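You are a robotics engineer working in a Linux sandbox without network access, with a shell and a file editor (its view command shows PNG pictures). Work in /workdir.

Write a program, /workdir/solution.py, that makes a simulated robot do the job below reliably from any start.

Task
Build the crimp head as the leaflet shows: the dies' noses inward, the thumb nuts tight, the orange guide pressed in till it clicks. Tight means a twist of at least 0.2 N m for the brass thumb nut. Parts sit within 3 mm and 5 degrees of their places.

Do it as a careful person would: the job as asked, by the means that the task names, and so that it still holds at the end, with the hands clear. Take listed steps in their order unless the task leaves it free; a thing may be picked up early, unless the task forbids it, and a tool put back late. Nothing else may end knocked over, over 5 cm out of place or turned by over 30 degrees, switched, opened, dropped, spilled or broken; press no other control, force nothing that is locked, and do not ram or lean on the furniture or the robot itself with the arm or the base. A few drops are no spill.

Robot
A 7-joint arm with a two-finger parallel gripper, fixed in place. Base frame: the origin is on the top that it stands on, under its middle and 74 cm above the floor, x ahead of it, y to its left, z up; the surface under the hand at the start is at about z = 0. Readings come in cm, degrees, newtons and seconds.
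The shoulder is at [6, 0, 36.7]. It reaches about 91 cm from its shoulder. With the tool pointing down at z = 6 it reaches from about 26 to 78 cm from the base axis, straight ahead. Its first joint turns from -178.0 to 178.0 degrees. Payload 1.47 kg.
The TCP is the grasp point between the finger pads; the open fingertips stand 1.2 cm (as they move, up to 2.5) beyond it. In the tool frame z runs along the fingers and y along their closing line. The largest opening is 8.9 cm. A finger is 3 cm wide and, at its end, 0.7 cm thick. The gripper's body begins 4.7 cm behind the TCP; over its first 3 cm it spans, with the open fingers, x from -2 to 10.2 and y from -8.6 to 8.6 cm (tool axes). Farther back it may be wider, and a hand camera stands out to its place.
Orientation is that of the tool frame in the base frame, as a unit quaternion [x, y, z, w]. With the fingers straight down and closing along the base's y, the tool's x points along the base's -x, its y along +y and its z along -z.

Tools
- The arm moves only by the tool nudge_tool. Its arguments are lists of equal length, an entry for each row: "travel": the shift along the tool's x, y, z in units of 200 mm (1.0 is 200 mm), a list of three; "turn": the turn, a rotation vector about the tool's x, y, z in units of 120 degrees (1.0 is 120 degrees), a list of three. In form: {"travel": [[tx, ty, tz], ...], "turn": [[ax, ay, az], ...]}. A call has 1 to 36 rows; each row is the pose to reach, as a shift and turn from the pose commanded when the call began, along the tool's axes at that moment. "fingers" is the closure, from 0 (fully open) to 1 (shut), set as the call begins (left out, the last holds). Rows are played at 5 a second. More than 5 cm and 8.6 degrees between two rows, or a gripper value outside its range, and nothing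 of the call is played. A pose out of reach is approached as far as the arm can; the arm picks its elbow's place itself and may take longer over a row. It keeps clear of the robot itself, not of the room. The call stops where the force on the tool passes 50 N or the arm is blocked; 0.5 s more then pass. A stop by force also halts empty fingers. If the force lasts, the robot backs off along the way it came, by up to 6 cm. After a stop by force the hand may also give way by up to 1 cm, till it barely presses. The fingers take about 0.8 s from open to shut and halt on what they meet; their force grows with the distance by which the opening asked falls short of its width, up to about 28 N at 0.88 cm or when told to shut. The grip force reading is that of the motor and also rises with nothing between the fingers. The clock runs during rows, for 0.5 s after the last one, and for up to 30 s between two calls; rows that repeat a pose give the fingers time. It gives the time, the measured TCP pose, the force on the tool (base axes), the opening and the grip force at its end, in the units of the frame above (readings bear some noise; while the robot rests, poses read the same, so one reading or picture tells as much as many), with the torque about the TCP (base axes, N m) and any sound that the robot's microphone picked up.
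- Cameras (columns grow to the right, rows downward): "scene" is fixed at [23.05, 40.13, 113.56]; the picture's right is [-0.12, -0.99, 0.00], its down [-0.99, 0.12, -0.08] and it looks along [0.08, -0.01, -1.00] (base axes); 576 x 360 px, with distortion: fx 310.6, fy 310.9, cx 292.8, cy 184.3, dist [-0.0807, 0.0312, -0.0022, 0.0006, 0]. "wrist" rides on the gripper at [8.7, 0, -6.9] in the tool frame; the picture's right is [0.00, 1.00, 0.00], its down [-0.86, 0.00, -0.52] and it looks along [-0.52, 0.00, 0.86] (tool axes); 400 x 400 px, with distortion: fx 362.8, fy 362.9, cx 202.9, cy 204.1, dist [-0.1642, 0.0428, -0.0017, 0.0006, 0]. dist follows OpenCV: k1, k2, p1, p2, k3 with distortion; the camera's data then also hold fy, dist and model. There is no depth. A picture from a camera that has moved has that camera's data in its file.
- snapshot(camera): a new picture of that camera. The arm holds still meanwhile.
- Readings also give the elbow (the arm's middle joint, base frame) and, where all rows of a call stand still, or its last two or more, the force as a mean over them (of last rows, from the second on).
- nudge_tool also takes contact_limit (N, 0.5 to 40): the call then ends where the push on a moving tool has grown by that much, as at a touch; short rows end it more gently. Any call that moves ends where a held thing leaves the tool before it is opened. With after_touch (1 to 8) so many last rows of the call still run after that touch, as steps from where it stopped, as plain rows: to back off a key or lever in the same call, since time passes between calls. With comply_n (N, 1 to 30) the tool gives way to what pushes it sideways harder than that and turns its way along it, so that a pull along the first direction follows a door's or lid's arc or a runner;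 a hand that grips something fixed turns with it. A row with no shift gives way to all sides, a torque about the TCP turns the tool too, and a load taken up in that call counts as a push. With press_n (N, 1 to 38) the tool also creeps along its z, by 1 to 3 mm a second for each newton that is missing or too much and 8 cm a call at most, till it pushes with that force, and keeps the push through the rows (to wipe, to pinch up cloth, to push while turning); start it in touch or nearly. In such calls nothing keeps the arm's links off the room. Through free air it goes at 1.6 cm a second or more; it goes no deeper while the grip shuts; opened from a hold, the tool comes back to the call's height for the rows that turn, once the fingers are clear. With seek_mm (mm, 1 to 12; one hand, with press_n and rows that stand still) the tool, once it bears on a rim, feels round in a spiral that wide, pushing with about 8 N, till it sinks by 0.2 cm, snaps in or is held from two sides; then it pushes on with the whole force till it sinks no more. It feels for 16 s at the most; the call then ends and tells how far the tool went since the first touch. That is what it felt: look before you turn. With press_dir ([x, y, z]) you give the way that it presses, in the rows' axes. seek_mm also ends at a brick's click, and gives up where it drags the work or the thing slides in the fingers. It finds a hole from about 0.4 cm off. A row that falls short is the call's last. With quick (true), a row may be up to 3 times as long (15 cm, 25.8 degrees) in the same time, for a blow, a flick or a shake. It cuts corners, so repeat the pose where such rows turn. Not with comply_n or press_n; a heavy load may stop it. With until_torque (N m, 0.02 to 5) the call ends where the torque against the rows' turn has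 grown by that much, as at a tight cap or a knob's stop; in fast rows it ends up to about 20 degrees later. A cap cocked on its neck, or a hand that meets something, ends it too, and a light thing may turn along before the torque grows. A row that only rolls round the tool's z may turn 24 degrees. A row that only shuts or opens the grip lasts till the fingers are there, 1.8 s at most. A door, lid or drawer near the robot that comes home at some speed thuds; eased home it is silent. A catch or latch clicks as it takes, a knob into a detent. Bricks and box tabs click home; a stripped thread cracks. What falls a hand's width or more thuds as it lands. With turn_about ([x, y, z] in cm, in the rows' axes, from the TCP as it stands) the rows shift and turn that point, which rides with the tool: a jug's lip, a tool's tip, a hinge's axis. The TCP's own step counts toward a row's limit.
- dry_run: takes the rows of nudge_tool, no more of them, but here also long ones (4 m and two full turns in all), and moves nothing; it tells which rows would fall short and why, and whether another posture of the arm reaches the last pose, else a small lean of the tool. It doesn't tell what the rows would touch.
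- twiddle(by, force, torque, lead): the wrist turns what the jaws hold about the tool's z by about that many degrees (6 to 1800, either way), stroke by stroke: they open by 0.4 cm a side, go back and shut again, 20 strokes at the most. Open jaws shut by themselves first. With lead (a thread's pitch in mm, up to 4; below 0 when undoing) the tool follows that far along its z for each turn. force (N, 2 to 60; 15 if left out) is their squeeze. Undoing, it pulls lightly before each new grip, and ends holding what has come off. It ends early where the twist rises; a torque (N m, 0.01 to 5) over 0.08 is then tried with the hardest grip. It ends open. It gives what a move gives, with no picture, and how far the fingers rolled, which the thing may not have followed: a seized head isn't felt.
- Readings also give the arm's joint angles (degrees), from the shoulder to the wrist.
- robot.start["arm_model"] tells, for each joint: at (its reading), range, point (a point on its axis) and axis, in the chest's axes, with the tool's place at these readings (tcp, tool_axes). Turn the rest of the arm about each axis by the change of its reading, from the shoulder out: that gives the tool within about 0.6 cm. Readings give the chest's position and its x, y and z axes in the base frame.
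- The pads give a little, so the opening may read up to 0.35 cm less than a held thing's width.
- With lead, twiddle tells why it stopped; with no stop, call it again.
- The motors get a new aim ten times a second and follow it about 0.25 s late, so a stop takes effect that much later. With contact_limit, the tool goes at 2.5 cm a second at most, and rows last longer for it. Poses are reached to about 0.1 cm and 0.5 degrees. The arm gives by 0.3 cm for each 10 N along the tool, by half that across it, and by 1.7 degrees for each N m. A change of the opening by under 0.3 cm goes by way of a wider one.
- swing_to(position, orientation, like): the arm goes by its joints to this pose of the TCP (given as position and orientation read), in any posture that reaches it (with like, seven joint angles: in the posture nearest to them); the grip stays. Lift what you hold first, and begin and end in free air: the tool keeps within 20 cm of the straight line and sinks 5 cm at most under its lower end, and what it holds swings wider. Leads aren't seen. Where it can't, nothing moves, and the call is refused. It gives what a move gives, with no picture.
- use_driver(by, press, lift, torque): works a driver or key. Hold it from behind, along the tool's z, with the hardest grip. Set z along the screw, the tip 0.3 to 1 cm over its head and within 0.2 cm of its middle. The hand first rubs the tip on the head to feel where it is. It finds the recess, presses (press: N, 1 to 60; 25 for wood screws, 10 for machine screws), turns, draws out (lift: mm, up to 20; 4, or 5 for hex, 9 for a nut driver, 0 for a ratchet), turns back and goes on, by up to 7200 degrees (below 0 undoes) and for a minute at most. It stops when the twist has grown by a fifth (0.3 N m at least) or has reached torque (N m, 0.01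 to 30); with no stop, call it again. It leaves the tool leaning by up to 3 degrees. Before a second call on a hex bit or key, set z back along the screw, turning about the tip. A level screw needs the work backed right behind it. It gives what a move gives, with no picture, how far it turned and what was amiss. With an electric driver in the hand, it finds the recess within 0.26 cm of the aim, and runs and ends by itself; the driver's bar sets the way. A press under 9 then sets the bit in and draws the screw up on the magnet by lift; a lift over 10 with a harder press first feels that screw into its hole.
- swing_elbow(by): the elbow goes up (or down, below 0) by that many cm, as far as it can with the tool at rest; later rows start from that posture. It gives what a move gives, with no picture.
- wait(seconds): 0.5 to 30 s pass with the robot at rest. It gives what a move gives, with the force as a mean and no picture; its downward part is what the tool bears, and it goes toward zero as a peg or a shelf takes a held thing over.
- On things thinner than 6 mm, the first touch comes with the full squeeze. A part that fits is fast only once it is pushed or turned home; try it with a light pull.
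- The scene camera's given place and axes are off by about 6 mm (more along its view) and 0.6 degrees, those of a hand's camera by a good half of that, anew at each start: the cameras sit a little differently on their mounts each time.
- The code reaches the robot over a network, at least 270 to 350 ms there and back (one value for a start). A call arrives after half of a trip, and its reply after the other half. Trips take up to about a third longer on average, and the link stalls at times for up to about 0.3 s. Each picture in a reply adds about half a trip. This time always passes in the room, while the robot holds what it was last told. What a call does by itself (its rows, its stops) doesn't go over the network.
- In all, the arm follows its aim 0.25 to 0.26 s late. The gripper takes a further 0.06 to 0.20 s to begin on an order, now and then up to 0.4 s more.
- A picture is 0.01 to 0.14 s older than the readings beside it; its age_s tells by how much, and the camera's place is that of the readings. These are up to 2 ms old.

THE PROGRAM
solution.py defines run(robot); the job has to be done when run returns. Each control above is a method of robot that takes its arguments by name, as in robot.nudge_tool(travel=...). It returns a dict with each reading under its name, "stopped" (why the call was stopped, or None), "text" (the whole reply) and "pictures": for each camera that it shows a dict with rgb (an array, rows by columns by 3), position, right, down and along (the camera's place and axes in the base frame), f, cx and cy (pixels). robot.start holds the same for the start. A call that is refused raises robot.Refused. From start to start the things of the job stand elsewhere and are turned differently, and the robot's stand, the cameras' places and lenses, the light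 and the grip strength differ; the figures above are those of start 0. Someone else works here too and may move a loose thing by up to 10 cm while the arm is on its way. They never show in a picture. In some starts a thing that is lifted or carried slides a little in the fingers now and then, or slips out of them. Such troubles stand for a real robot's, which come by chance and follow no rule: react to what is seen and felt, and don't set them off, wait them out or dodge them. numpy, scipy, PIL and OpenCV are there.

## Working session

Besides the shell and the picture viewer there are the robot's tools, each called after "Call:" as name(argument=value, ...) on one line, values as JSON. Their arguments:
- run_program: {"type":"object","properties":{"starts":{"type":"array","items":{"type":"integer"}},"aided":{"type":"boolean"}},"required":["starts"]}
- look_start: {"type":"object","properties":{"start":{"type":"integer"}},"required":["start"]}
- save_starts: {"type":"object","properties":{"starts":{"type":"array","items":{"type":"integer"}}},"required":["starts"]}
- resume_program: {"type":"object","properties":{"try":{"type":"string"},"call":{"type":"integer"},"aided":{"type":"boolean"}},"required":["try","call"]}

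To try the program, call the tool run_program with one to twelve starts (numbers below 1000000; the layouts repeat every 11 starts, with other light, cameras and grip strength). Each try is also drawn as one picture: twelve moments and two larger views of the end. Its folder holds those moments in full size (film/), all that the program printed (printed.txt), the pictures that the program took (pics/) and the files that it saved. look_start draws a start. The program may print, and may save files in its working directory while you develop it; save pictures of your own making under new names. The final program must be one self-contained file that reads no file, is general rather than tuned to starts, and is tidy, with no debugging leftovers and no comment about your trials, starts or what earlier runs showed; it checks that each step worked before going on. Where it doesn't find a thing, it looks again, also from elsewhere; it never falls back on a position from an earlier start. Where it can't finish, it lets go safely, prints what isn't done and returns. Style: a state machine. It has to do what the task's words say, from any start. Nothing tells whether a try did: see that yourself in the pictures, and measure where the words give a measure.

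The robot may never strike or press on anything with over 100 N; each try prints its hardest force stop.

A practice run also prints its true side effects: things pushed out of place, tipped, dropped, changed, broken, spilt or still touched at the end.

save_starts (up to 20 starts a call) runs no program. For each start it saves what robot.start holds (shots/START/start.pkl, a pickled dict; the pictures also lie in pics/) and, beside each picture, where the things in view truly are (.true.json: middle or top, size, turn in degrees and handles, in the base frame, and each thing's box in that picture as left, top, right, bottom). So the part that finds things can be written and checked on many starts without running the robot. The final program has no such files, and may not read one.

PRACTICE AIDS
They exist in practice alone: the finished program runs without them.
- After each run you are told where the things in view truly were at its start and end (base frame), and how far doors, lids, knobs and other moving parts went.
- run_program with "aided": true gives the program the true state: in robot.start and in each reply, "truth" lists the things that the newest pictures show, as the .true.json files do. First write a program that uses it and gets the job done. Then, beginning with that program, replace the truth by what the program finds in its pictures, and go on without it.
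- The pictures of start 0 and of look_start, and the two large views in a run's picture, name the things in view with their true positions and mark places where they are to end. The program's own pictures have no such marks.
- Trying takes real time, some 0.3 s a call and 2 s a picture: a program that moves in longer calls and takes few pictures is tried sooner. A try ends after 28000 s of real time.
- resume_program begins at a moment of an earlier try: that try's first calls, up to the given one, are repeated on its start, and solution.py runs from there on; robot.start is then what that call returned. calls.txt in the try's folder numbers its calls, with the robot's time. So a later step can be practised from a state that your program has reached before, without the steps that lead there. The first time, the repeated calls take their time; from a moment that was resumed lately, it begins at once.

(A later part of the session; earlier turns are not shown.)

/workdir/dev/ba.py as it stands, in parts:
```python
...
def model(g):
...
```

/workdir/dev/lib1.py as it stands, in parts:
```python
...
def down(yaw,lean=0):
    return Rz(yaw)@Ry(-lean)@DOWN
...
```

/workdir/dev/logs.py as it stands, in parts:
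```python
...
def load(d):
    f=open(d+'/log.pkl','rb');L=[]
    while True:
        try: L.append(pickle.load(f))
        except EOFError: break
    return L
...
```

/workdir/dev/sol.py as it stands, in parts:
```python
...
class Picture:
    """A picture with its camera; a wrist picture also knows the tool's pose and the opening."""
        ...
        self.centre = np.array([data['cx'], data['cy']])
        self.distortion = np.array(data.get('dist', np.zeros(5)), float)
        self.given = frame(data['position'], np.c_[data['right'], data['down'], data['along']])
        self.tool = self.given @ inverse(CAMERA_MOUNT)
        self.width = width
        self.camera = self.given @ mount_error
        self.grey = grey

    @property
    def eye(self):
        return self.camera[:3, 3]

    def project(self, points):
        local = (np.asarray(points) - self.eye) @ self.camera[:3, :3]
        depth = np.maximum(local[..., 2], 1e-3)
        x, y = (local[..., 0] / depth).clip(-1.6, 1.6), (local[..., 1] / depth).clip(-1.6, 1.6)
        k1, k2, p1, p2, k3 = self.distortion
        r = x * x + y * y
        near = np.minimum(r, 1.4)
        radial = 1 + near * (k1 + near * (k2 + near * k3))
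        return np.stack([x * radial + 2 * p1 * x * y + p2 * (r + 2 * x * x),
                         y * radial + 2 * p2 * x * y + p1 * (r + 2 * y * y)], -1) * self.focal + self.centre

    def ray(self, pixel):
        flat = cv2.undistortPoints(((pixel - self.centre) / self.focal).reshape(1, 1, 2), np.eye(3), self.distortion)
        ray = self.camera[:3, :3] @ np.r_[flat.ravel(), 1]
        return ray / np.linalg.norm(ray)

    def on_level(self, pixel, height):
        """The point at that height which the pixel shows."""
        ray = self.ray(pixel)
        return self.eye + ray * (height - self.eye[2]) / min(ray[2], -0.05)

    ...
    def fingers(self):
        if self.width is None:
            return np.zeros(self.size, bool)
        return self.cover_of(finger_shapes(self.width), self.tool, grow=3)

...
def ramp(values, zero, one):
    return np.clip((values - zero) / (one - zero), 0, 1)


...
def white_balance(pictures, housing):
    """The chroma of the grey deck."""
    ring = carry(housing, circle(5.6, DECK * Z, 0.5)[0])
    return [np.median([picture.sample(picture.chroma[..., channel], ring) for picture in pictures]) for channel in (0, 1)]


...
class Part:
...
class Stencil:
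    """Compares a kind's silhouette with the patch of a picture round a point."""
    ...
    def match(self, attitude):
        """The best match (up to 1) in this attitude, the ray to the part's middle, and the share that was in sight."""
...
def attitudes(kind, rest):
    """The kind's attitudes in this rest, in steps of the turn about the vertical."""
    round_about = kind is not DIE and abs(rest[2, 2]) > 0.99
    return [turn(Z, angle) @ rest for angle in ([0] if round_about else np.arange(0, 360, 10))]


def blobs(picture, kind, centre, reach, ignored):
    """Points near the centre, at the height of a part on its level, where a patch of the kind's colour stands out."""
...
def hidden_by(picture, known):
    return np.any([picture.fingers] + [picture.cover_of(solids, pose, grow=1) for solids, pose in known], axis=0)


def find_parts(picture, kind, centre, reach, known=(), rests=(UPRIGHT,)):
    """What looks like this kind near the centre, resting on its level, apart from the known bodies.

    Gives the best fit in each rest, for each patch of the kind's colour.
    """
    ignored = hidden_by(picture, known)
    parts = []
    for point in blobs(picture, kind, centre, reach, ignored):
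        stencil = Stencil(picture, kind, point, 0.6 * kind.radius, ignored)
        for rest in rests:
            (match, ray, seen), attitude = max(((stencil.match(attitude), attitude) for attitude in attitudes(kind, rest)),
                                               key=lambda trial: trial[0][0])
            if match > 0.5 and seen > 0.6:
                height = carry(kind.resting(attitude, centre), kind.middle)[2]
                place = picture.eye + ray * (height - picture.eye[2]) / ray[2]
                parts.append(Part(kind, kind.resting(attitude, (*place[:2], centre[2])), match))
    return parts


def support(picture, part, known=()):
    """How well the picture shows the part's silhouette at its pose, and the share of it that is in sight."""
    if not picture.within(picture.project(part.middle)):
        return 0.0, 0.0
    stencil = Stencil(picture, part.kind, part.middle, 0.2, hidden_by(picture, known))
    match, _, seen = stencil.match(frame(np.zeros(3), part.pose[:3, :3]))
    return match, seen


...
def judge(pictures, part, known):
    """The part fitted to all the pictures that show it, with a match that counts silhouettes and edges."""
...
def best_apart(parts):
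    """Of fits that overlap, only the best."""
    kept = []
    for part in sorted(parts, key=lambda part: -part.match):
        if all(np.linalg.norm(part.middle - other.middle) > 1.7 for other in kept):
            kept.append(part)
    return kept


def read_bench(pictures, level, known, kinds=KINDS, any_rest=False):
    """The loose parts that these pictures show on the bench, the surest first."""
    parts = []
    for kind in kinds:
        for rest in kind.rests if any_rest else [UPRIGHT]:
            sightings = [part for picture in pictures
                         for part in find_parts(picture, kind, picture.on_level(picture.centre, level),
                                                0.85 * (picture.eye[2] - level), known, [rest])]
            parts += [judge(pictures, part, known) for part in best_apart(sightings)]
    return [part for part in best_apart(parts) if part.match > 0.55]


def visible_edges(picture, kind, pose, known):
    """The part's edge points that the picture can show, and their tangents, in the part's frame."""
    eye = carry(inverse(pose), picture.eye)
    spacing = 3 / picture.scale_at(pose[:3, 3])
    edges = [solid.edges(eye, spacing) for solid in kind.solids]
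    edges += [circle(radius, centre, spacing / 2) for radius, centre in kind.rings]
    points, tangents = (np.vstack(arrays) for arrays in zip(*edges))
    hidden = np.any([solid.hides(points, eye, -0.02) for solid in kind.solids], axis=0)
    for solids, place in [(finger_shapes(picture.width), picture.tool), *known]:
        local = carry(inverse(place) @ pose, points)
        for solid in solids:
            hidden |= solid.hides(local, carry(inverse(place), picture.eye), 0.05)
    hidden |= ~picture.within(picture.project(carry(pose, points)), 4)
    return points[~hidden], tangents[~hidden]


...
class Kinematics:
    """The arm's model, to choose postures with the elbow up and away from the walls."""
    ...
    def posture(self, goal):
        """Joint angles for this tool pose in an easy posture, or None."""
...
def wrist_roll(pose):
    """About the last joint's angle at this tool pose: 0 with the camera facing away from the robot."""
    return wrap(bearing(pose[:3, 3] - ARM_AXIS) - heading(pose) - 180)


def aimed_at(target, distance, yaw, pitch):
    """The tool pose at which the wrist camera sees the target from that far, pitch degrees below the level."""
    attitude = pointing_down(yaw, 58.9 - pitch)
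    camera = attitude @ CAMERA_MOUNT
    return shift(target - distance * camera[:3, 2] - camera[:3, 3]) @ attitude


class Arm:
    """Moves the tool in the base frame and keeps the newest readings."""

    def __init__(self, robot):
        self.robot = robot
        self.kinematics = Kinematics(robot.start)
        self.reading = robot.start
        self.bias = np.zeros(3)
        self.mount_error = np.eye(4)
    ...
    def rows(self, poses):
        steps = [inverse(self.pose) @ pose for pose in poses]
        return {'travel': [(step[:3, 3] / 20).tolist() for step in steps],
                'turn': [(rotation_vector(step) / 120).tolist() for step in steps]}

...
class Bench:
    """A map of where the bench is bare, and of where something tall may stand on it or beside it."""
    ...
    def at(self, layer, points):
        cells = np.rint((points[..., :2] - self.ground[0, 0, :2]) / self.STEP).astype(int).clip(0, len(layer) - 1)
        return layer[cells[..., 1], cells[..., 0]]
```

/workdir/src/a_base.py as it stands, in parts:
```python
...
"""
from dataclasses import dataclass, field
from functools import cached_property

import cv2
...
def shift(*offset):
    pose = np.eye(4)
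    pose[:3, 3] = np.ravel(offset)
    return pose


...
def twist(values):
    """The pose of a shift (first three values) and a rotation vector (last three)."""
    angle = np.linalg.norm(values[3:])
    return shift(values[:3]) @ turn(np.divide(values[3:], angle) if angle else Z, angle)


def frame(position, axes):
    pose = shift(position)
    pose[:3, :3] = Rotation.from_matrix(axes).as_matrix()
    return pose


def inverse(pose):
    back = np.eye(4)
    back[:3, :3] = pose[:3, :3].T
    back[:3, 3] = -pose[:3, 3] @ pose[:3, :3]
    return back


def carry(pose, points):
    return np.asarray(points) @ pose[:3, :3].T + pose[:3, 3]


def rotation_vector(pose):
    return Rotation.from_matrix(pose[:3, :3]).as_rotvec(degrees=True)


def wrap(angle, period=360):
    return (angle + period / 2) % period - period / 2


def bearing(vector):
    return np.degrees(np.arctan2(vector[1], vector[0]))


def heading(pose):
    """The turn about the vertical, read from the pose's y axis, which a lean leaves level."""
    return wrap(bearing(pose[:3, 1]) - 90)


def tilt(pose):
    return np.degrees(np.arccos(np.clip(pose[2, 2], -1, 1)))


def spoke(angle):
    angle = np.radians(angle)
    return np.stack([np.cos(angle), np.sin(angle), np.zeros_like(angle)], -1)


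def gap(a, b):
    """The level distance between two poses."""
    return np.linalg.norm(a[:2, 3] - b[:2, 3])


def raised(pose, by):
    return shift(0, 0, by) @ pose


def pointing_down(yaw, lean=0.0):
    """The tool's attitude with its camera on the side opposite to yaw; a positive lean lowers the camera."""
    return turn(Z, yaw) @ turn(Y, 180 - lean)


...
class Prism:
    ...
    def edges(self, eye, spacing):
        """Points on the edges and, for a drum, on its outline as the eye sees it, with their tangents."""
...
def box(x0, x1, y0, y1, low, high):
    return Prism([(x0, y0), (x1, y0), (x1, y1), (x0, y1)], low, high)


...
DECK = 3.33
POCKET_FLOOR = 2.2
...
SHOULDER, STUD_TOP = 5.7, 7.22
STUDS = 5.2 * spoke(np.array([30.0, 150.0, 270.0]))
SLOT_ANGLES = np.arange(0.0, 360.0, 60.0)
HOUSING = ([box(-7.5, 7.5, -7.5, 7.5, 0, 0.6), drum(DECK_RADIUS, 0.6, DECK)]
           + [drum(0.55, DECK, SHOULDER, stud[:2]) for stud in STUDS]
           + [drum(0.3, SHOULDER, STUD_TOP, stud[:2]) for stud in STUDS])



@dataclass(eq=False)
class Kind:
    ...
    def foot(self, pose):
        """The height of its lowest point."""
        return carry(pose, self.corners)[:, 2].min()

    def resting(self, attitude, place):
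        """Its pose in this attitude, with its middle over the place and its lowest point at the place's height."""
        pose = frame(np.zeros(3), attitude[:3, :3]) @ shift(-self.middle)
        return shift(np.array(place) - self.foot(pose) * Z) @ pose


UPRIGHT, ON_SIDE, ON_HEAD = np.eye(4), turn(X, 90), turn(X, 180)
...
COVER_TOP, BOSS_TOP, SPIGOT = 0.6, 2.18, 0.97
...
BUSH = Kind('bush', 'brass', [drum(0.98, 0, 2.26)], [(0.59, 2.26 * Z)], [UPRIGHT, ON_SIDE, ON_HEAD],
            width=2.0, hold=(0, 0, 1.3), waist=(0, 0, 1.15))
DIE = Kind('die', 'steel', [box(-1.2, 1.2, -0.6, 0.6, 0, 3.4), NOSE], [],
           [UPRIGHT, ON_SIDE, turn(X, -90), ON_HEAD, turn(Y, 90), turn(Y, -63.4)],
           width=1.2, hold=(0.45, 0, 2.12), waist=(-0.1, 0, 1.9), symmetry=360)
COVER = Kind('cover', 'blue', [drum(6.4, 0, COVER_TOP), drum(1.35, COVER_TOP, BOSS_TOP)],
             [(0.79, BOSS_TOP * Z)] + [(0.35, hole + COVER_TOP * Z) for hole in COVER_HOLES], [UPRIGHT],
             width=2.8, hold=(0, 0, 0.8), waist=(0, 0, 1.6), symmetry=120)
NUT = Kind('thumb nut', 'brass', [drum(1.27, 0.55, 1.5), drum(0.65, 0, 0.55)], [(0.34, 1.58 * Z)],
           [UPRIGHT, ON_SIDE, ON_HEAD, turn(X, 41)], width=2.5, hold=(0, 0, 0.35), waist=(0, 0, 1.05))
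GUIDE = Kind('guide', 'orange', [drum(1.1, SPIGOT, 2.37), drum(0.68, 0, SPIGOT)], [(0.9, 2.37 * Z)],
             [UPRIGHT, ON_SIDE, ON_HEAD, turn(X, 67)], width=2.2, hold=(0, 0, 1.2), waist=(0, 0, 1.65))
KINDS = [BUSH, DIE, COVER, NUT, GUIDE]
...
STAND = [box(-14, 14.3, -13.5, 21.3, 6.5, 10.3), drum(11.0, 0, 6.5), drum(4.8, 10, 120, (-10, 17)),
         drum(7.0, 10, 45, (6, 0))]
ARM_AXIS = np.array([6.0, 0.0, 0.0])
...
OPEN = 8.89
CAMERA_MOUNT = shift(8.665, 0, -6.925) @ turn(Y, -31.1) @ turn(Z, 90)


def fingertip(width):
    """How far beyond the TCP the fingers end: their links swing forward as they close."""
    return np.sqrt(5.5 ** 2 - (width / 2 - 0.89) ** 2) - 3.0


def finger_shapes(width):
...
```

View /workdir/view/a.png

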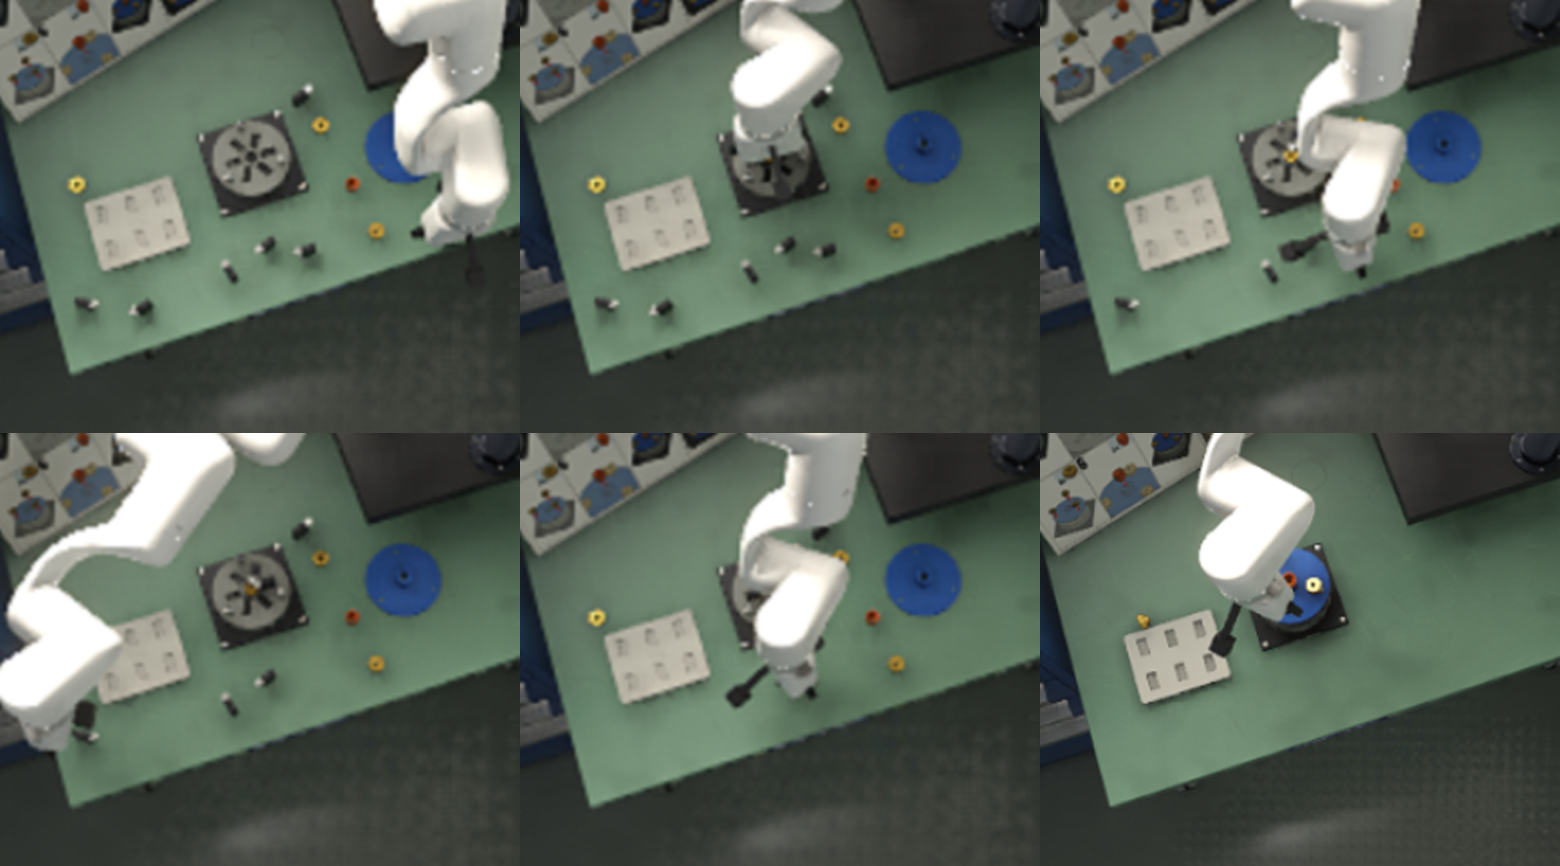

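```bash
cd /workdir && cp -r src dev/src_v1 && python3 - <<'E'
import re
p='src/a_base.py';s=open(p).read()
s=s.replace("from dataclasses import dataclass, field\nfrom functools import cached_property\n","from collections import Counter\nfrom dataclasses import dataclass\nfrom enum import Enum, auto\nfrom functools import cached_property, lru_cache\n")
s=s.replace("for stud in STUDS])\n\n\n\n@dataclass","for stud in STUDS])\n\n\n@dataclass")
s=s.replace("hold=(0, 0, 1.3)","hold=(0, 0, 1.35)")
s=s.replace("""CAMERA_MOUNT = shift(8.665, 0, -6.925) @ turn(Y, -31.1) @ turn(Z, 90)
""","""CAMERA_MOUNT = shift(8.665, 0, -6.925) @ turn(Y, -31.1) @ turn(Z, 90)
PALM = [box(-2, 2, -6.2, 6.2, -7.7, -4.7), box(-3.8, 3.8, -6.2, 6.2, -15, -7.7), box(-5, 5, -5, 5, -30, -15),
        box(2, 7, -1, 1, -14, -7.5), box(7, 12, -2, 2, -12, -6)]
HALF_FINGER = 1.5
""")
s=s.rstrip('\n')+'''


@lru_cache
def hand(width):
    """The hand's shapes at this opening, and points along their edges."""
    shapes = finger_shapes(width) + PALM
    return shapes, np.vstack([shape.corners for shape in shapes] + [shape.edges(None, 1.2)[0] for shape in shapes])


def clearance(shapes, points, pose, bodies):
    """About the least distance from the shapes, which the points outline, to the bodies (pairs of solids and pose)."""
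    least = 9.0
    for solids, place in bodies:
        local = carry(inverse(place) @ pose, points)
        for solid in solids:
            distance = solid.distance(local).min()
            if distance < 5:
                corners = carry(inverse(pose) @ place, solid.corners)
                least = min(least, distance, *(shape.distance(corners).min() for shape in shapes))
    return least


'''
s=s.replace("""def raised(pose, by):""","""def angle_between(a, b):
    return np.linalg.norm(rotation_vector(inverse(a) @ b))


def raised(pose, by):""")
s=s.replace("""def pointing_down(yaw""","""def backed(tool, by):
    return tool @ shift(0, 0, -by)


def pointing_down(yaw""")
open(p,'w').write(s)

p='src/c_parts.py';s=open(p).read()
a=s.index("def read_bench");b=s.index("def visible_edges")
s=s[:a]+'''def read_bench(pictures, centre, reach, known, any_rest):
    """The loose parts that these pictures show near the centre, resting on its level, the surest first."""
    fields = [(picture, picture.on_level(picture.centre, centre[2]), 0.85 * (picture.eye[2] - centre[2]))
              for picture in pictures]
    fields = [field if field[2] < 0.6 * reach else (field[0], centre, reach) for field in fields]
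    parts = []
    for kind in KINDS:
        for rest in kind.rests if any_rest else [UPRIGHT]:
            sightings = [part for picture, middle, radius in fields
                         for part in find_parts(picture, kind, middle, radius, known, rest)]
            parts += [judge(pictures, part, known) for part in best_apart(sightings)]
    return [part for part in best_apart(parts) if part.match > 0.55]


'''+s[b:]
a=s.index("def find_parts");b=s.index("def support")
s=s[:a]+'''def find_parts(picture, kind, centre, reach, known, rest):
    """What looks like this kind in this rest, near the centre and on its level, apart from the known bodies."""
    ignored = hidden_by(picture, known)
    parts = []
    for point in blobs(picture, kind, centre, reach, ignored):
        stencil = Stencil(picture, kind, point, 0.6 * kind.radius, ignored)
        (match, ray, seen), attitude = max(((stencil.match(attitude), attitude) for attitude in attitudes(kind, rest)),
                                           key=lambda trial: trial[0][0])
        if match > 0.5 and seen > 0.6:
            height = carry(kind.resting(attitude, centre), kind.middle)[2]
            place = picture.eye + ray * (height - picture.eye[2]) / ray[2]
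            parts.append(Part(kind, kind.resting(attitude, (*place[:2], centre[2])), match))
    return parts


'''+s[b:]
s=s.replace('''    @property
    def body(self):
        return self.kind.solids, self.pose
''','''    @property
    def body(self):
        return self.kind.solids, self.pose

    @property
    def upright(self):
        return tilt(self.pose) < 5

    def near(self, point, distance):
        return np.linalg.norm((self.middle - point)[:2]) < distance
''')
s=s.replace('''    """Of fits that overlap, only the best."""
    kept = []
    for part in sorted(parts, key=lambda part: -part.match):''','''    """Of fits that overlap, only the best; in doubt, the upright one."""
    kept = []
    for part in sorted(parts, key=lambda part: -part.match - 0.04 * part.upright):''')
open(p,'w').write(s)

p='src/d_arm.py';s=open(p).read()
a=s.index("class Arm:");
s=s[:a]+'''def reach_of(point):
    return np.linalg.norm((point - ARM_AXIS)[..., :2], axis=-1)


def line(start, goal, step):
    """Poses on the way to the goal: straight, but clear of the robot, and turning as the last joint allows."""
    swing = wrap(bearing(goal[:3, 3] - ARM_AXIS) - bearing(start[:3, 3] - ARM_AXIS))
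    spin = swing + wrist_roll(start) - wrist_roll(goal)
    if abs(wrap(spin)) < 12:
        spin = wrap(spin)
    rest = rotation_vector(inverse(turn(Z, spin) @ start) @ goal)
    way = goal[:3, 3] - start[:3, 3]
    count = int(np.ceil(max(np.linalg.norm(way) / step, (abs(spin) + np.linalg.norm(rest)) / 7.5, 1)))
    attitude, nearest = frame(np.zeros(3), start[:3, :3]), min(reach_of(start[:3, 3]), reach_of(goal[:3, 3]))
    poses = []
    for share in np.arange(1, count + 1) / count:
        point = start[:3, 3] + share * way
        point += max(0, nearest - reach_of(point)) * spoke(bearing(point - ARM_AXIS))
        poses.append(shift(point) @ turn(Z, share * spin) @ attitude @ twist(np.r_[0, 0, 0, share * rest]))
    return poses


class Blocked(Exception):
    """The tool did not get where it was sent."""


class Dropped(Exception):
    """The held part has left the fingers."""


class Arm:
    """Moves the tool in the base frame and keeps the newest readings."""
    OVERHEAD = 28

    def __init__(self, robot):
        self.robot = robot
        self.kinematics = Kinematics(robot.start)
        self.reading = robot.start
        self.bias = np.zeros(3)
        self.mount_error = np.eye(4)
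        self.grey = (0, 0)
        self.holding = False

    @property
    def pose(self):
        return frame(np.array(self.reading['position']) - self.bias,
                     Rotation.from_quat(self.reading['orientation']).as_matrix())

    @property
    def width(self):
        return self.reading['width']

    def look(self):
        data = self.robot.snapshot(camera='wrist')['pictures']['wrist']
        return Picture(data, self.width, self.mount_error, self.grey)

    def call(self, control, **arguments):
        """Tells whether the call ran to its end."""
        try:
            self.reading = control(**arguments)
        except self.robot.Refused as refusal:
            raise Blocked(refusal)
        if self.holding and (self.width < 0.6 or 'left the tool' in (self.reading['stopped'] or '')):
            self.holding = False
            raise Dropped
        return not self.reading['stopped']

    def play(self, poses, **options):
        """Plays these poses as rows. Tells whether nothing stopped the tool."""
        for first in range(0, len(poses), 36):
            steps = [inverse(self.pose) @ pose for pose in poses[first:first + 36]]
            if not self.call(self.robot.nudge_tool, travel=[(step[:3, 3] / 20).tolist() for step in steps],
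                             turn=[(rotation_vector(step) / 120).tolist() for step in steps], **options):
                return False
        return True

    def way_through(self, goals, step):
        return [pose for start, goal in zip([self.pose, *goals], goals) for pose in line(start, goal, step)]

    def is_at(self, goal, distance, angle):
        return np.linalg.norm(self.pose[:3, 3] - goal[:3, 3]) < distance and angle_between(self.pose, goal) < angle

    def move(self, *goals, step=3.5):
        """Goes through the goals in free air."""
        if not self.play(self.way_through(goals, step)):
            raise Blocked(self.reading['stopped'])
        if not self.is_at(goals[-1], 0.7, 3):
            if not self.play(self.way_through(goals[-1:], step)) or not self.is_at(goals[-1], 1.5, 6):
                raise Blocked('the tool fell short')

    def settle(self, goal, tolerance):
        """Corrects what the readings show is missing to the goal."""
        for _ in range(4):
            if not self.is_at(goal, tolerance, 8 * tolerance):
                self.move(goal, goal)

    def feel_to(self, *goals, limit=4.0, step=0.5):
        """Goes through the goals until the tool touches something. Tells whether it arrived untouched."""
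        return self.play(self.way_through(goals, step), contact_limit=limit)

    def press(self, force, rows=12, **options):
        """Pushes straight down with this force."""
        self.play([self.pose] * rows, press_n=force, press_dir=(-self.pose[2, :3]).tolist(), **options)

    def swing(self, goal):
        """Goes by the joints to the goal, in the easy posture."""
        joints = self.kinematics.posture(goal)
        if joints is None or not self.call(self.robot.swing_to, position=(goal[:3, 3] + self.bias).tolist(),
                                           orientation=Rotation.from_matrix(goal[:3, :3]).as_quat().tolist(),
                                           like=joints.tolist()):
            raise Blocked('no way by the joints')

    def overhead(self, pose, height=OVERHEAD):
        """The pose raised to that height, and brought toward the middle of the arm's reach as far as that needs."""
        high = raised(pose, max(0, height - pose[2, 3]))
        inward = np.sign(45 - reach_of(pose[:3, 3])) * spoke(bearing(pose[:3, 3] - ARM_AXIS))
        options = (shift(distance * inward) @ high for distance in range(0, 25, 3))
        return next((option for option in options if self.kinematics.posture(option) is not None), high)

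    def rise(self, height=OVERHEAD):
        if self.pose[2, 3] < height - 1:
            self.move(self.overhead(self.pose, height))

    def travel(self, goal, careful=False, height=OVERHEAD):
        """Goes up, over and down to the goal; if careful, it feels its way down."""
        self.rise(height)
        self.swing(self.overhead(goal, height))
        if careful and not self.feel_to(goal, limit=6, step=1):
            raise Blocked('something is in the way')
        if not self.is_at(goal, 0.7, 3):
            self.move(goal)

    def open_to(self, width):
        self.holding = False
        if abs(self.width - width) > 0.25:
            self.play([self.pose], fingers=float(np.clip(1 - width / OPEN, 0, 1)))

    def close_on(self, width):
        """Shuts the fingers. Tells whether they hold a thing of that width."""
        self.play([self.pose], fingers=1.0)
        self.holding = abs(self.width - width) < 0.3
        return self.holding


'''
open(p,'w').write(s)
E
cat > src/f_plan.py <<'E'
@dataclass(eq=False)
class Seat:
    """A part's place in the head. rim is how far above its home a part on its way down first touches."""
    kind: Kind
    pose: np.ndarray
    rim: float
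    filled: bool = False


class World:
    """The housing with its seats in the leaflet's order, and the loose parts as they were last seen."""

    def __init__(self, housing):
        self.housing, self.level = housing, housing[2, 3]
        self.loose = []
        pocket, deck = DECK - POCKET_FLOOR, SHOULDER + COVER_TOP
        self.seats = [Seat(BUSH, housing @ shift(0, 0, POCKET_FLOOR), pocket),
                      *(Seat(DIE, housing @ turn(Z, angle) @ shift(2.95, 0, POCKET_FLOOR), pocket)
                        for angle in SLOT_ANGLES),
                      Seat(COVER, housing @ turn(Z, 60) @ shift(0, 0, SHOULDER), STUD_TOP - SHOULDER),
                      *(Seat(NUT, housing @ shift(stud + deck * Z), STUD_TOP - deck) for stud in STUDS),
                      Seat(GUIDE, housing @ shift(0, 0, SHOULDER + BOSS_TOP - SPIGOT), SPIGOT)]

    @property
    def open_seats(self):
        """The empty seats of the step that is next."""
        empty = [seat for seat in self.seats if not seat.filled]
        return [seat for seat in empty if seat.kind is empty[0].kind]

    def head(self, but=None):
        return [(HOUSING, self.housing)] + [(seat.kind.solids, seat.pose) for seat in self.seats
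                                            if seat.filled and seat is not but]

    def bodies(self, but=None):
        return self.head() + [(STAND, np.eye(4))] + [part.body for part in self.loose if part is not but]

    def update(self, pictures, centre, reach, any_rest=True):
        """Replaces what is known of the parts near the centre by what the pictures show."""
        centre = np.r_[centre[:2], self.level]
        found = read_bench(pictures, centre, reach, self.head(), any_rest)

        def outdated(part):
            return (any(part.near(other.middle, 1.7) for other in found)
                    or part.near(centre, reach) and any(support(picture, part, self.head())[1] > 0.9
                                                        for picture in pictures))
        self.loose = found + [part for part in self.loose if not outdated(part)]


# ---------------------------------------------------------------------------------- planning

LIFT, HOVER, SPARE_OPENING = 4.2, 3.5, 1.4


@dataclass(eq=False)
class Pick:
    """A way to take a part: to its seat, or to a better place on the bench, where the tool then has end_lean."""
    part: Part
    yaw: float
    lean: float
    tips: np.ndarray
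    width: float
    end_lean: float
    cost: float = 0.0
    seat: Seat = None

    @cached_property
    def tool(self):
        return backed(shift(self.tips) @ pointing_down(self.yaw, self.lean), fingertip(self.width))

    @property
    def grip(self):
        """The part's pose in the tool frame."""
        return inverse(self.tool) @ self.part.pose

    @property
    def opening(self):
        return self.width + SPARE_OPENING

    @property
    def hover(self):
        return hover_over(self.tool)


def hover_over(tool):
    """The tool drawn back, with its fingers clear of whatever may stand on the bench."""
    return raised(backed(tool, HOVER), HOVER * (1 + tool[2, 2]) + HALF_FINGER * abs(tool[2, 0]))


def pinches(part):
    """The tool's yaws at which the pads can lie on the part, each with the width and the point between them."""
    kind, (along, across, up) = part.kind, part.pose[:3, :3].T
    if kind is DIE:
        ways = [(across, kind.width, kind.waist), (along, 3.6, (-0.6, 0, 1.9))]
    elif abs(up[2]) < 0.98:
        ways = [(np.cross(up, Z), kind.width, kind.waist)]
    else:
        ways = [(spoke(bearing(part.middle - ARM_AXIS) + angle), kind.width, kind.waist) for angle in range(0, 180, 15)]
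    return [(bearing(closing) + side, width, carry(part.pose, waist))
            for closing, width, waist in ways if abs(closing[2]) < 0.2 for side in (-90, 90)]


def seat_picks(part):
    """The picks with which the part can go straight to its seat."""
    kind = part.kind
    return [Pick(part, yaw, lean, carry(part.pose, kind.hold) + HALF_FINGER * abs(np.sin(np.radians(lean))) * Z,
                 width, lean, abs(lean) / 15)
            for yaw, width, _ in pinches(part) if part.upright and width == kind.width
            for lean in (range(-25, 26, 5) if kind is COVER else [0])]


def bench_picks(part):
    """The picks that bring the part within easy reach and, where it lies, turn it toward upright."""
    kind, turning = part.kind, min(tilt(part.pose), 90)
    picks = []
    for yaw, width, waist in pinches(part) if kind is not COVER else []:
        for change in (0,) if part.upright else (-turning, turning, 0):
            after = kind.resting(pointing_down(yaw, change) @ inverse(pointing_down(yaw)) @ part.pose, np.zeros(3))
            if tilt(after) > tilt(part.pose) - abs(change) + 8:
                continue
            heights = [waist[2] - kind.foot(part.pose) - 0.15, carry(after @ inverse(part.pose), waist)[2] + 0.15]
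            for lean in range(-70, 36, 5):
                if -70 <= lean + change <= 35 and (change or abs(lean) <= 35):
                    aside, depth, bite = pad_place(heights, [lean, lean + change])
                    tips = waist + carry(pointing_down(yaw, lean), (-aside, 0, depth))
                    cost = 2 + 5 * (0.8 - bite) + abs(lean) / 40 + tilt(after) / 15 + (width != kind.width) / 2
                    picks += [Pick(part, yaw, lean, tips, width, lean + change, cost)] * (bite > 0.15)
    return picks


def pad_place(heights, leans):
    """Where on the pads a point of the part can lie, at these heights and leans, with the fingers off the bench.

    Gives its offset across the pad, its depth behind the tip, and its distance from the pad's nearest edge.
    """
    asides = np.array([0, -0.2, 0.2, -0.4, 0.4, -0.6, 0.6, -0.8, 0.8, -1.0, 1.0])
    depths = np.min([(height - HALF_FINGER * abs(np.sin(lean)) + asides * np.sin(lean)) / np.cos(lean)
                     for height, lean in zip(heights, np.radians(leans))], axis=0).clip(None, 0.8)
    bites = np.minimum(depths, HALF_FINGER - abs(asides))
    best = bites.argmax()
    return asides[best], depths[best], bites[best]


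class Planner:
    """Chooses tool poses and ways that are in reach and keep clear of things."""

    def __init__(self, kinematics, world, bench):
        self.kinematics, self.world, self.bench = kinematics, world, bench
        self.failed = []

    def reaches(self, *tools):
        return all(self.kinematics.posture(tool) is not None for tool in tools)

    def hazard(self, tool):
        """How likely the hand is to meet something tall that has no model."""
        points = carry(tool, hand(3.0)[1])
        hazards = np.r_[self.bench.at(self.bench.hazard, points[points[:, 2] < Arm.OVERHEAD]), 0]
        return (hazards.max() + 2 * hazards.mean()) / 3

    def awkwardness(self, tool):
        return 9 * self.hazard(tool) + (wrist_roll(tool) / 180) ** 2

    def strain(self, tool, opening, bodies):
        """The cost of having the hand there; infinite if it would touch."""
        shapes, points = hand(round(opening, 1))
        room = clearance(shapes, points, tool, bodies)
        points = carry(tool, points)
        low = points[points[:, 2] < self.world.level + Bench.LOW_THINGS]
        if room < 0.15 or points[:, 2].min() < self.world.level - 0.25:
            return np.inf
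        return (self.awkwardness(tool) + 4 * max(0, 1 - room) ** 2
                + 8 * self.bench.at(self.bench.cluttered, low).sum() / (len(low) + 10))

    def pick(self, parts, near=None):
        """The best pick of any of the parts, or None; with near, rather one like that tool pose."""
        best = None
        for source in (seat_picks, bench_picks):
            picks = [pick for part in parts for pick in source(part)]
            for pick in picks:
                pick.cost += 8 * max(0, 0.68 - pick.part.match) + (wrist_roll(pick.tool) / 180) ** 2
                pick.cost += sum(2 for tool in self.failed if gap(tool, pick.tool) < 3 and angle_between(tool, pick.tool) < 25)
                pick.cost += 0 if near is None else min(angle_between(near, pick.tool) / 20, 1)
            for pick in sorted(picks, key=lambda pick: pick.cost):
                bound = best.cost if best else np.inf
                if pick.cost < bound:
                    pick.cost += self.strain(pick.tool, pick.opening, self.world.bodies(but=pick.part))
                if pick.cost < bound and self.reaches(pick.tool, pick.hover, raised(pick.tool, LIFT + 0.5)):
                    if source is seat_picks:
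                        pick.seat = self.seat_for(pick.grip)
                    if source is bench_picks or pick.seat:
                        best = pick
        return best

    def seat_for(self, grip):
        """The open seat that the part in this grip should go to: first those that only one grip can fill."""
        outward = spoke(bearing(self.world.housing[:3, 3] - ARM_AXIS))
        homes = [(seat, self.home(seat, grip)) for seat in self.world.open_seats]
        homes = [(self.awkwardness(home) - abs(seat.pose[:3, 0] @ outward), seat) for seat, home in homes if home is not None]
        return min(homes, key=lambda option: option[0])[1] if homes else None

    def home(self, seat, grip):
        """The tool's pose when the part in this grip is home in the seat, or None."""
        homes = [seat.pose @ turn(Z, angle) @ inverse(grip) for angle in range(0, 360, seat.kind.symmetry or 15)]
        if seat.kind is NUT:
            homes = [min(homes, key=lambda home: abs(wrist_roll(home) + 90))]
        return next((home for home in sorted(homes, key=self.awkwardness)
                     if abs(wrist_roll(home)) < 155 and self.reaches(home)), None)

    def parking(self, kind, grip, lean, opening, origin):
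        """The tool's pose that sets the held part down on a free spot not far from its origin, or None."""
        spots = self.bench.ground[::4, ::4][self.bench.room[::4, ::4] > 2]
        bodies = self.world.bodies()
        free = np.min([solid.distance(carry(inverse(place), spots) * [1, 1, 0] + solid.low * Z)
                       for solids, place in bodies for solid in solids], axis=0)
        free = np.minimum(free, self.bench.at(self.bench.room, spots)) - kind.radius
        costs = (4 * ramp(free, 4.5, 0) ** 2 + np.linalg.norm(spots - origin, axis=1) / 40
                 + np.maximum(0, abs(reach_of(spots) - 46) - 17) * (0.05 if kind is COVER else 1)
                 + 2 * sum((np.linalg.norm(spots[:, :2] - tool[:2, 3], axis=1) < 4 for tool in self.failed), 0))
        best, least = None, np.inf
        for index in [index for index in np.argsort(costs) if free[index] > 0][:80]:
            for roll in (0, 30, -30, 60, -60, 90, -90):
                attitude = pointing_down(bearing(spots[index] - ARM_AXIS) + 180 - roll, lean)
                tool = kind.resting(attitude @ grip, spots[index]) @ inverse(grip)
                if costs[index] + (roll / 180) ** 2 < least:
                    cost = costs[index] + self.strain(tool, opening, bodies)
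                    if cost < least and self.reaches(tool, hover_over(tool)):
                        best, least = tool, cost
        return best

    def route(self, kind, grip, start, goal):
        """Tool poses that lift the held part, and carry it just over all things to above the goal."""
        shapes, points = hand(round(kind.width, 1))
        bodies = self.world.bodies()
        start, goal = (raised(tool, max(0, self.world.level + LIFT - kind.foot(tool @ grip))) for tool in (start, goal))
        poses = [start] + line(start, goal, 2.0)

        def rise_needed(tool):
            return next((rise for rise in np.arange(0, 12, 0.75)
                         if clearance(kind.solids, kind.corners, raised(tool, rise) @ grip, bodies) > 0.7
                         and clearance(shapes, points, raised(tool, rise), bodies) > 0.7), 0)
        heights = ndimage.maximum_filter1d([tool[2, 3] + rise_needed(tool) for tool in poses], 3)
        return [raised(tool, height - tool[2, 3]) for tool, height in zip(poses, heights)]

    def views(self, target, distance, count):
        """Tool poses from which the wrist camera sees the target from different sides."""
        outward = bearing(target - ARM_AXIS) + 180
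        options = [aimed_at(target, distance, outward + roll, pitch)
                   for roll in range(-150, 151, 30) for pitch in (55, 70, 85, 100)]
        bodies, chosen = self.world.bodies(), []
        for view in sorted(options, key=lambda view: self.strain(view, OPEN, bodies) + 2 * (1 + view[2, 2])):
            if (len(chosen) < count and all(abs(wrap(heading(view) - heading(other))) > 80 for other in chosen)
                    and self.strain(view, OPEN, bodies) < 6 and self.reaches(view)):
                chosen.append(view)
        return chosen


E
sed -i '$ d' src/e_bench.py; tail -c 200 src/e_bench.py | cat -A | tail -3; dev/build.sh; cat > dev/t_plan.py <<'E'
import sys,time;sys.path.insert(0,'dev')
from logs import *
from sol import *
np.set_printoptions(precision=1,suppress=True)
D=pickle.load(open('dev/survey.pkl','rb'));PP=pickle.load(open('dev/parts.pkl','rb'))
def setup(s):
    d=D[s]
    P=[Picture(x,w,d['e']) for x,w in d['shots']]
    g=white_balance(P[1:5],d['h'])
    for p in P:p.grey=g
    W=World(d['h']);W.loose=[Part(KINDS[k],p,.8) for k,p in PP[s]['parts']]
    B=Bench(P,d['h'],W.head()+[q.body for q in W.loose])
    return W,Planner(Kinematics(d['start']),W,B)
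if __name__=='__main__':
  for s in [int(a) for a in sys.argv[1:]] or D:
    W,L=setup(s);print('START',s)
    for n in range(20):
        if not W.open_seats: break
        k=W.open_seats[0].kind;t0=time.time()
        p=L.pick([q for q in W.loose if q.kind is k]);t1=time.time()
        if p is None: print('  NO PICK',k.name);break
        W.loose.remove(p.part)
        goal=L.home(p.seat,p.grip) if p.seat else L.parking(k,p.grip,p.end_lean,p.opening,p.part.middle)
        if goal is None: print('  NO GOAL',k.name);break
        t2=time.time()
        R=L.route(k,p.grip,p.tool,raised(goal,p.seat.rim+.3) if p.seat else goal)
        feet=[k.foot(t@p.grip) for t in R]
        if p.cost>.8 or not p.seat or max(map(L.hazard,R))>.15 or k is COVER:
          print('  %-9s r%3.0f roll%5.0f lean%4d w%.1f cost%5.2f hz%.2f room%.1f ->'%(k.name,reach_of(p.tips),wrist_roll(p.tool),p.lean,p.width,p.cost,L.hazard(p.tool),clearance(*hand(p.opening),p.tool,W.bodies())),'seat' if p.seat else 'park','r%3.0f roll%5.0f hz%.2f maxhz%.2f feet %.1f %.1f %.1f n%d t %.1f %.1f %.1f'%(reach_of(goal[:3,3]),wrist_roll(goal),L.hazard(goal),max(map(L.hazard,R)),feet[0],max(feet),feet[-1],len(R),t1-t0,t2-t1,time.time()-t2))
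        if p.seat:p.seat.filled=True
        else: W.loose.append(Part(k,goal@p.grip,.8))
E
time python3 dev/t_plan.py
```

```text
        cells = np.rint((points[..., :2] - self.ground[0, 0, :2]) / self.STEP).astype(int).clip(0, len(layer) - 1)$
        return layer[cells[..., 1], cells[..., 0]]$
$
START 11Traceback (most recent call last):
  File "/workdir/dev/t_plan.py", line 20, in <module>
    p=L.pick([q for q in W.loose if q.kind is k]);t1=time.time()
  File "/workdir/dev/sol.py", line 1194, in pick
    picks = [pick for part in parts for pick in source(part)]
                                                ~~~~~~^^^^^^
  File "/workdir/dev/sol.py", line 1143, in bench_picks
    picks += [Pick(part, yaw, lean, tips, width, lean + change, cost)] * (bite > 0.15)
             ~~~~~~~~~~~~~~~~~~~~~~~~~~~~~~~~~~~~~~~~~~~~~~~~~~~~~~~~~~^~~~~~~~~~~~~~~
TypeError: can't multiply sequence by non-int of type 'numpy.bool'

real	0m2.003s
user	0m1.531s
sys	0m0.469s
```

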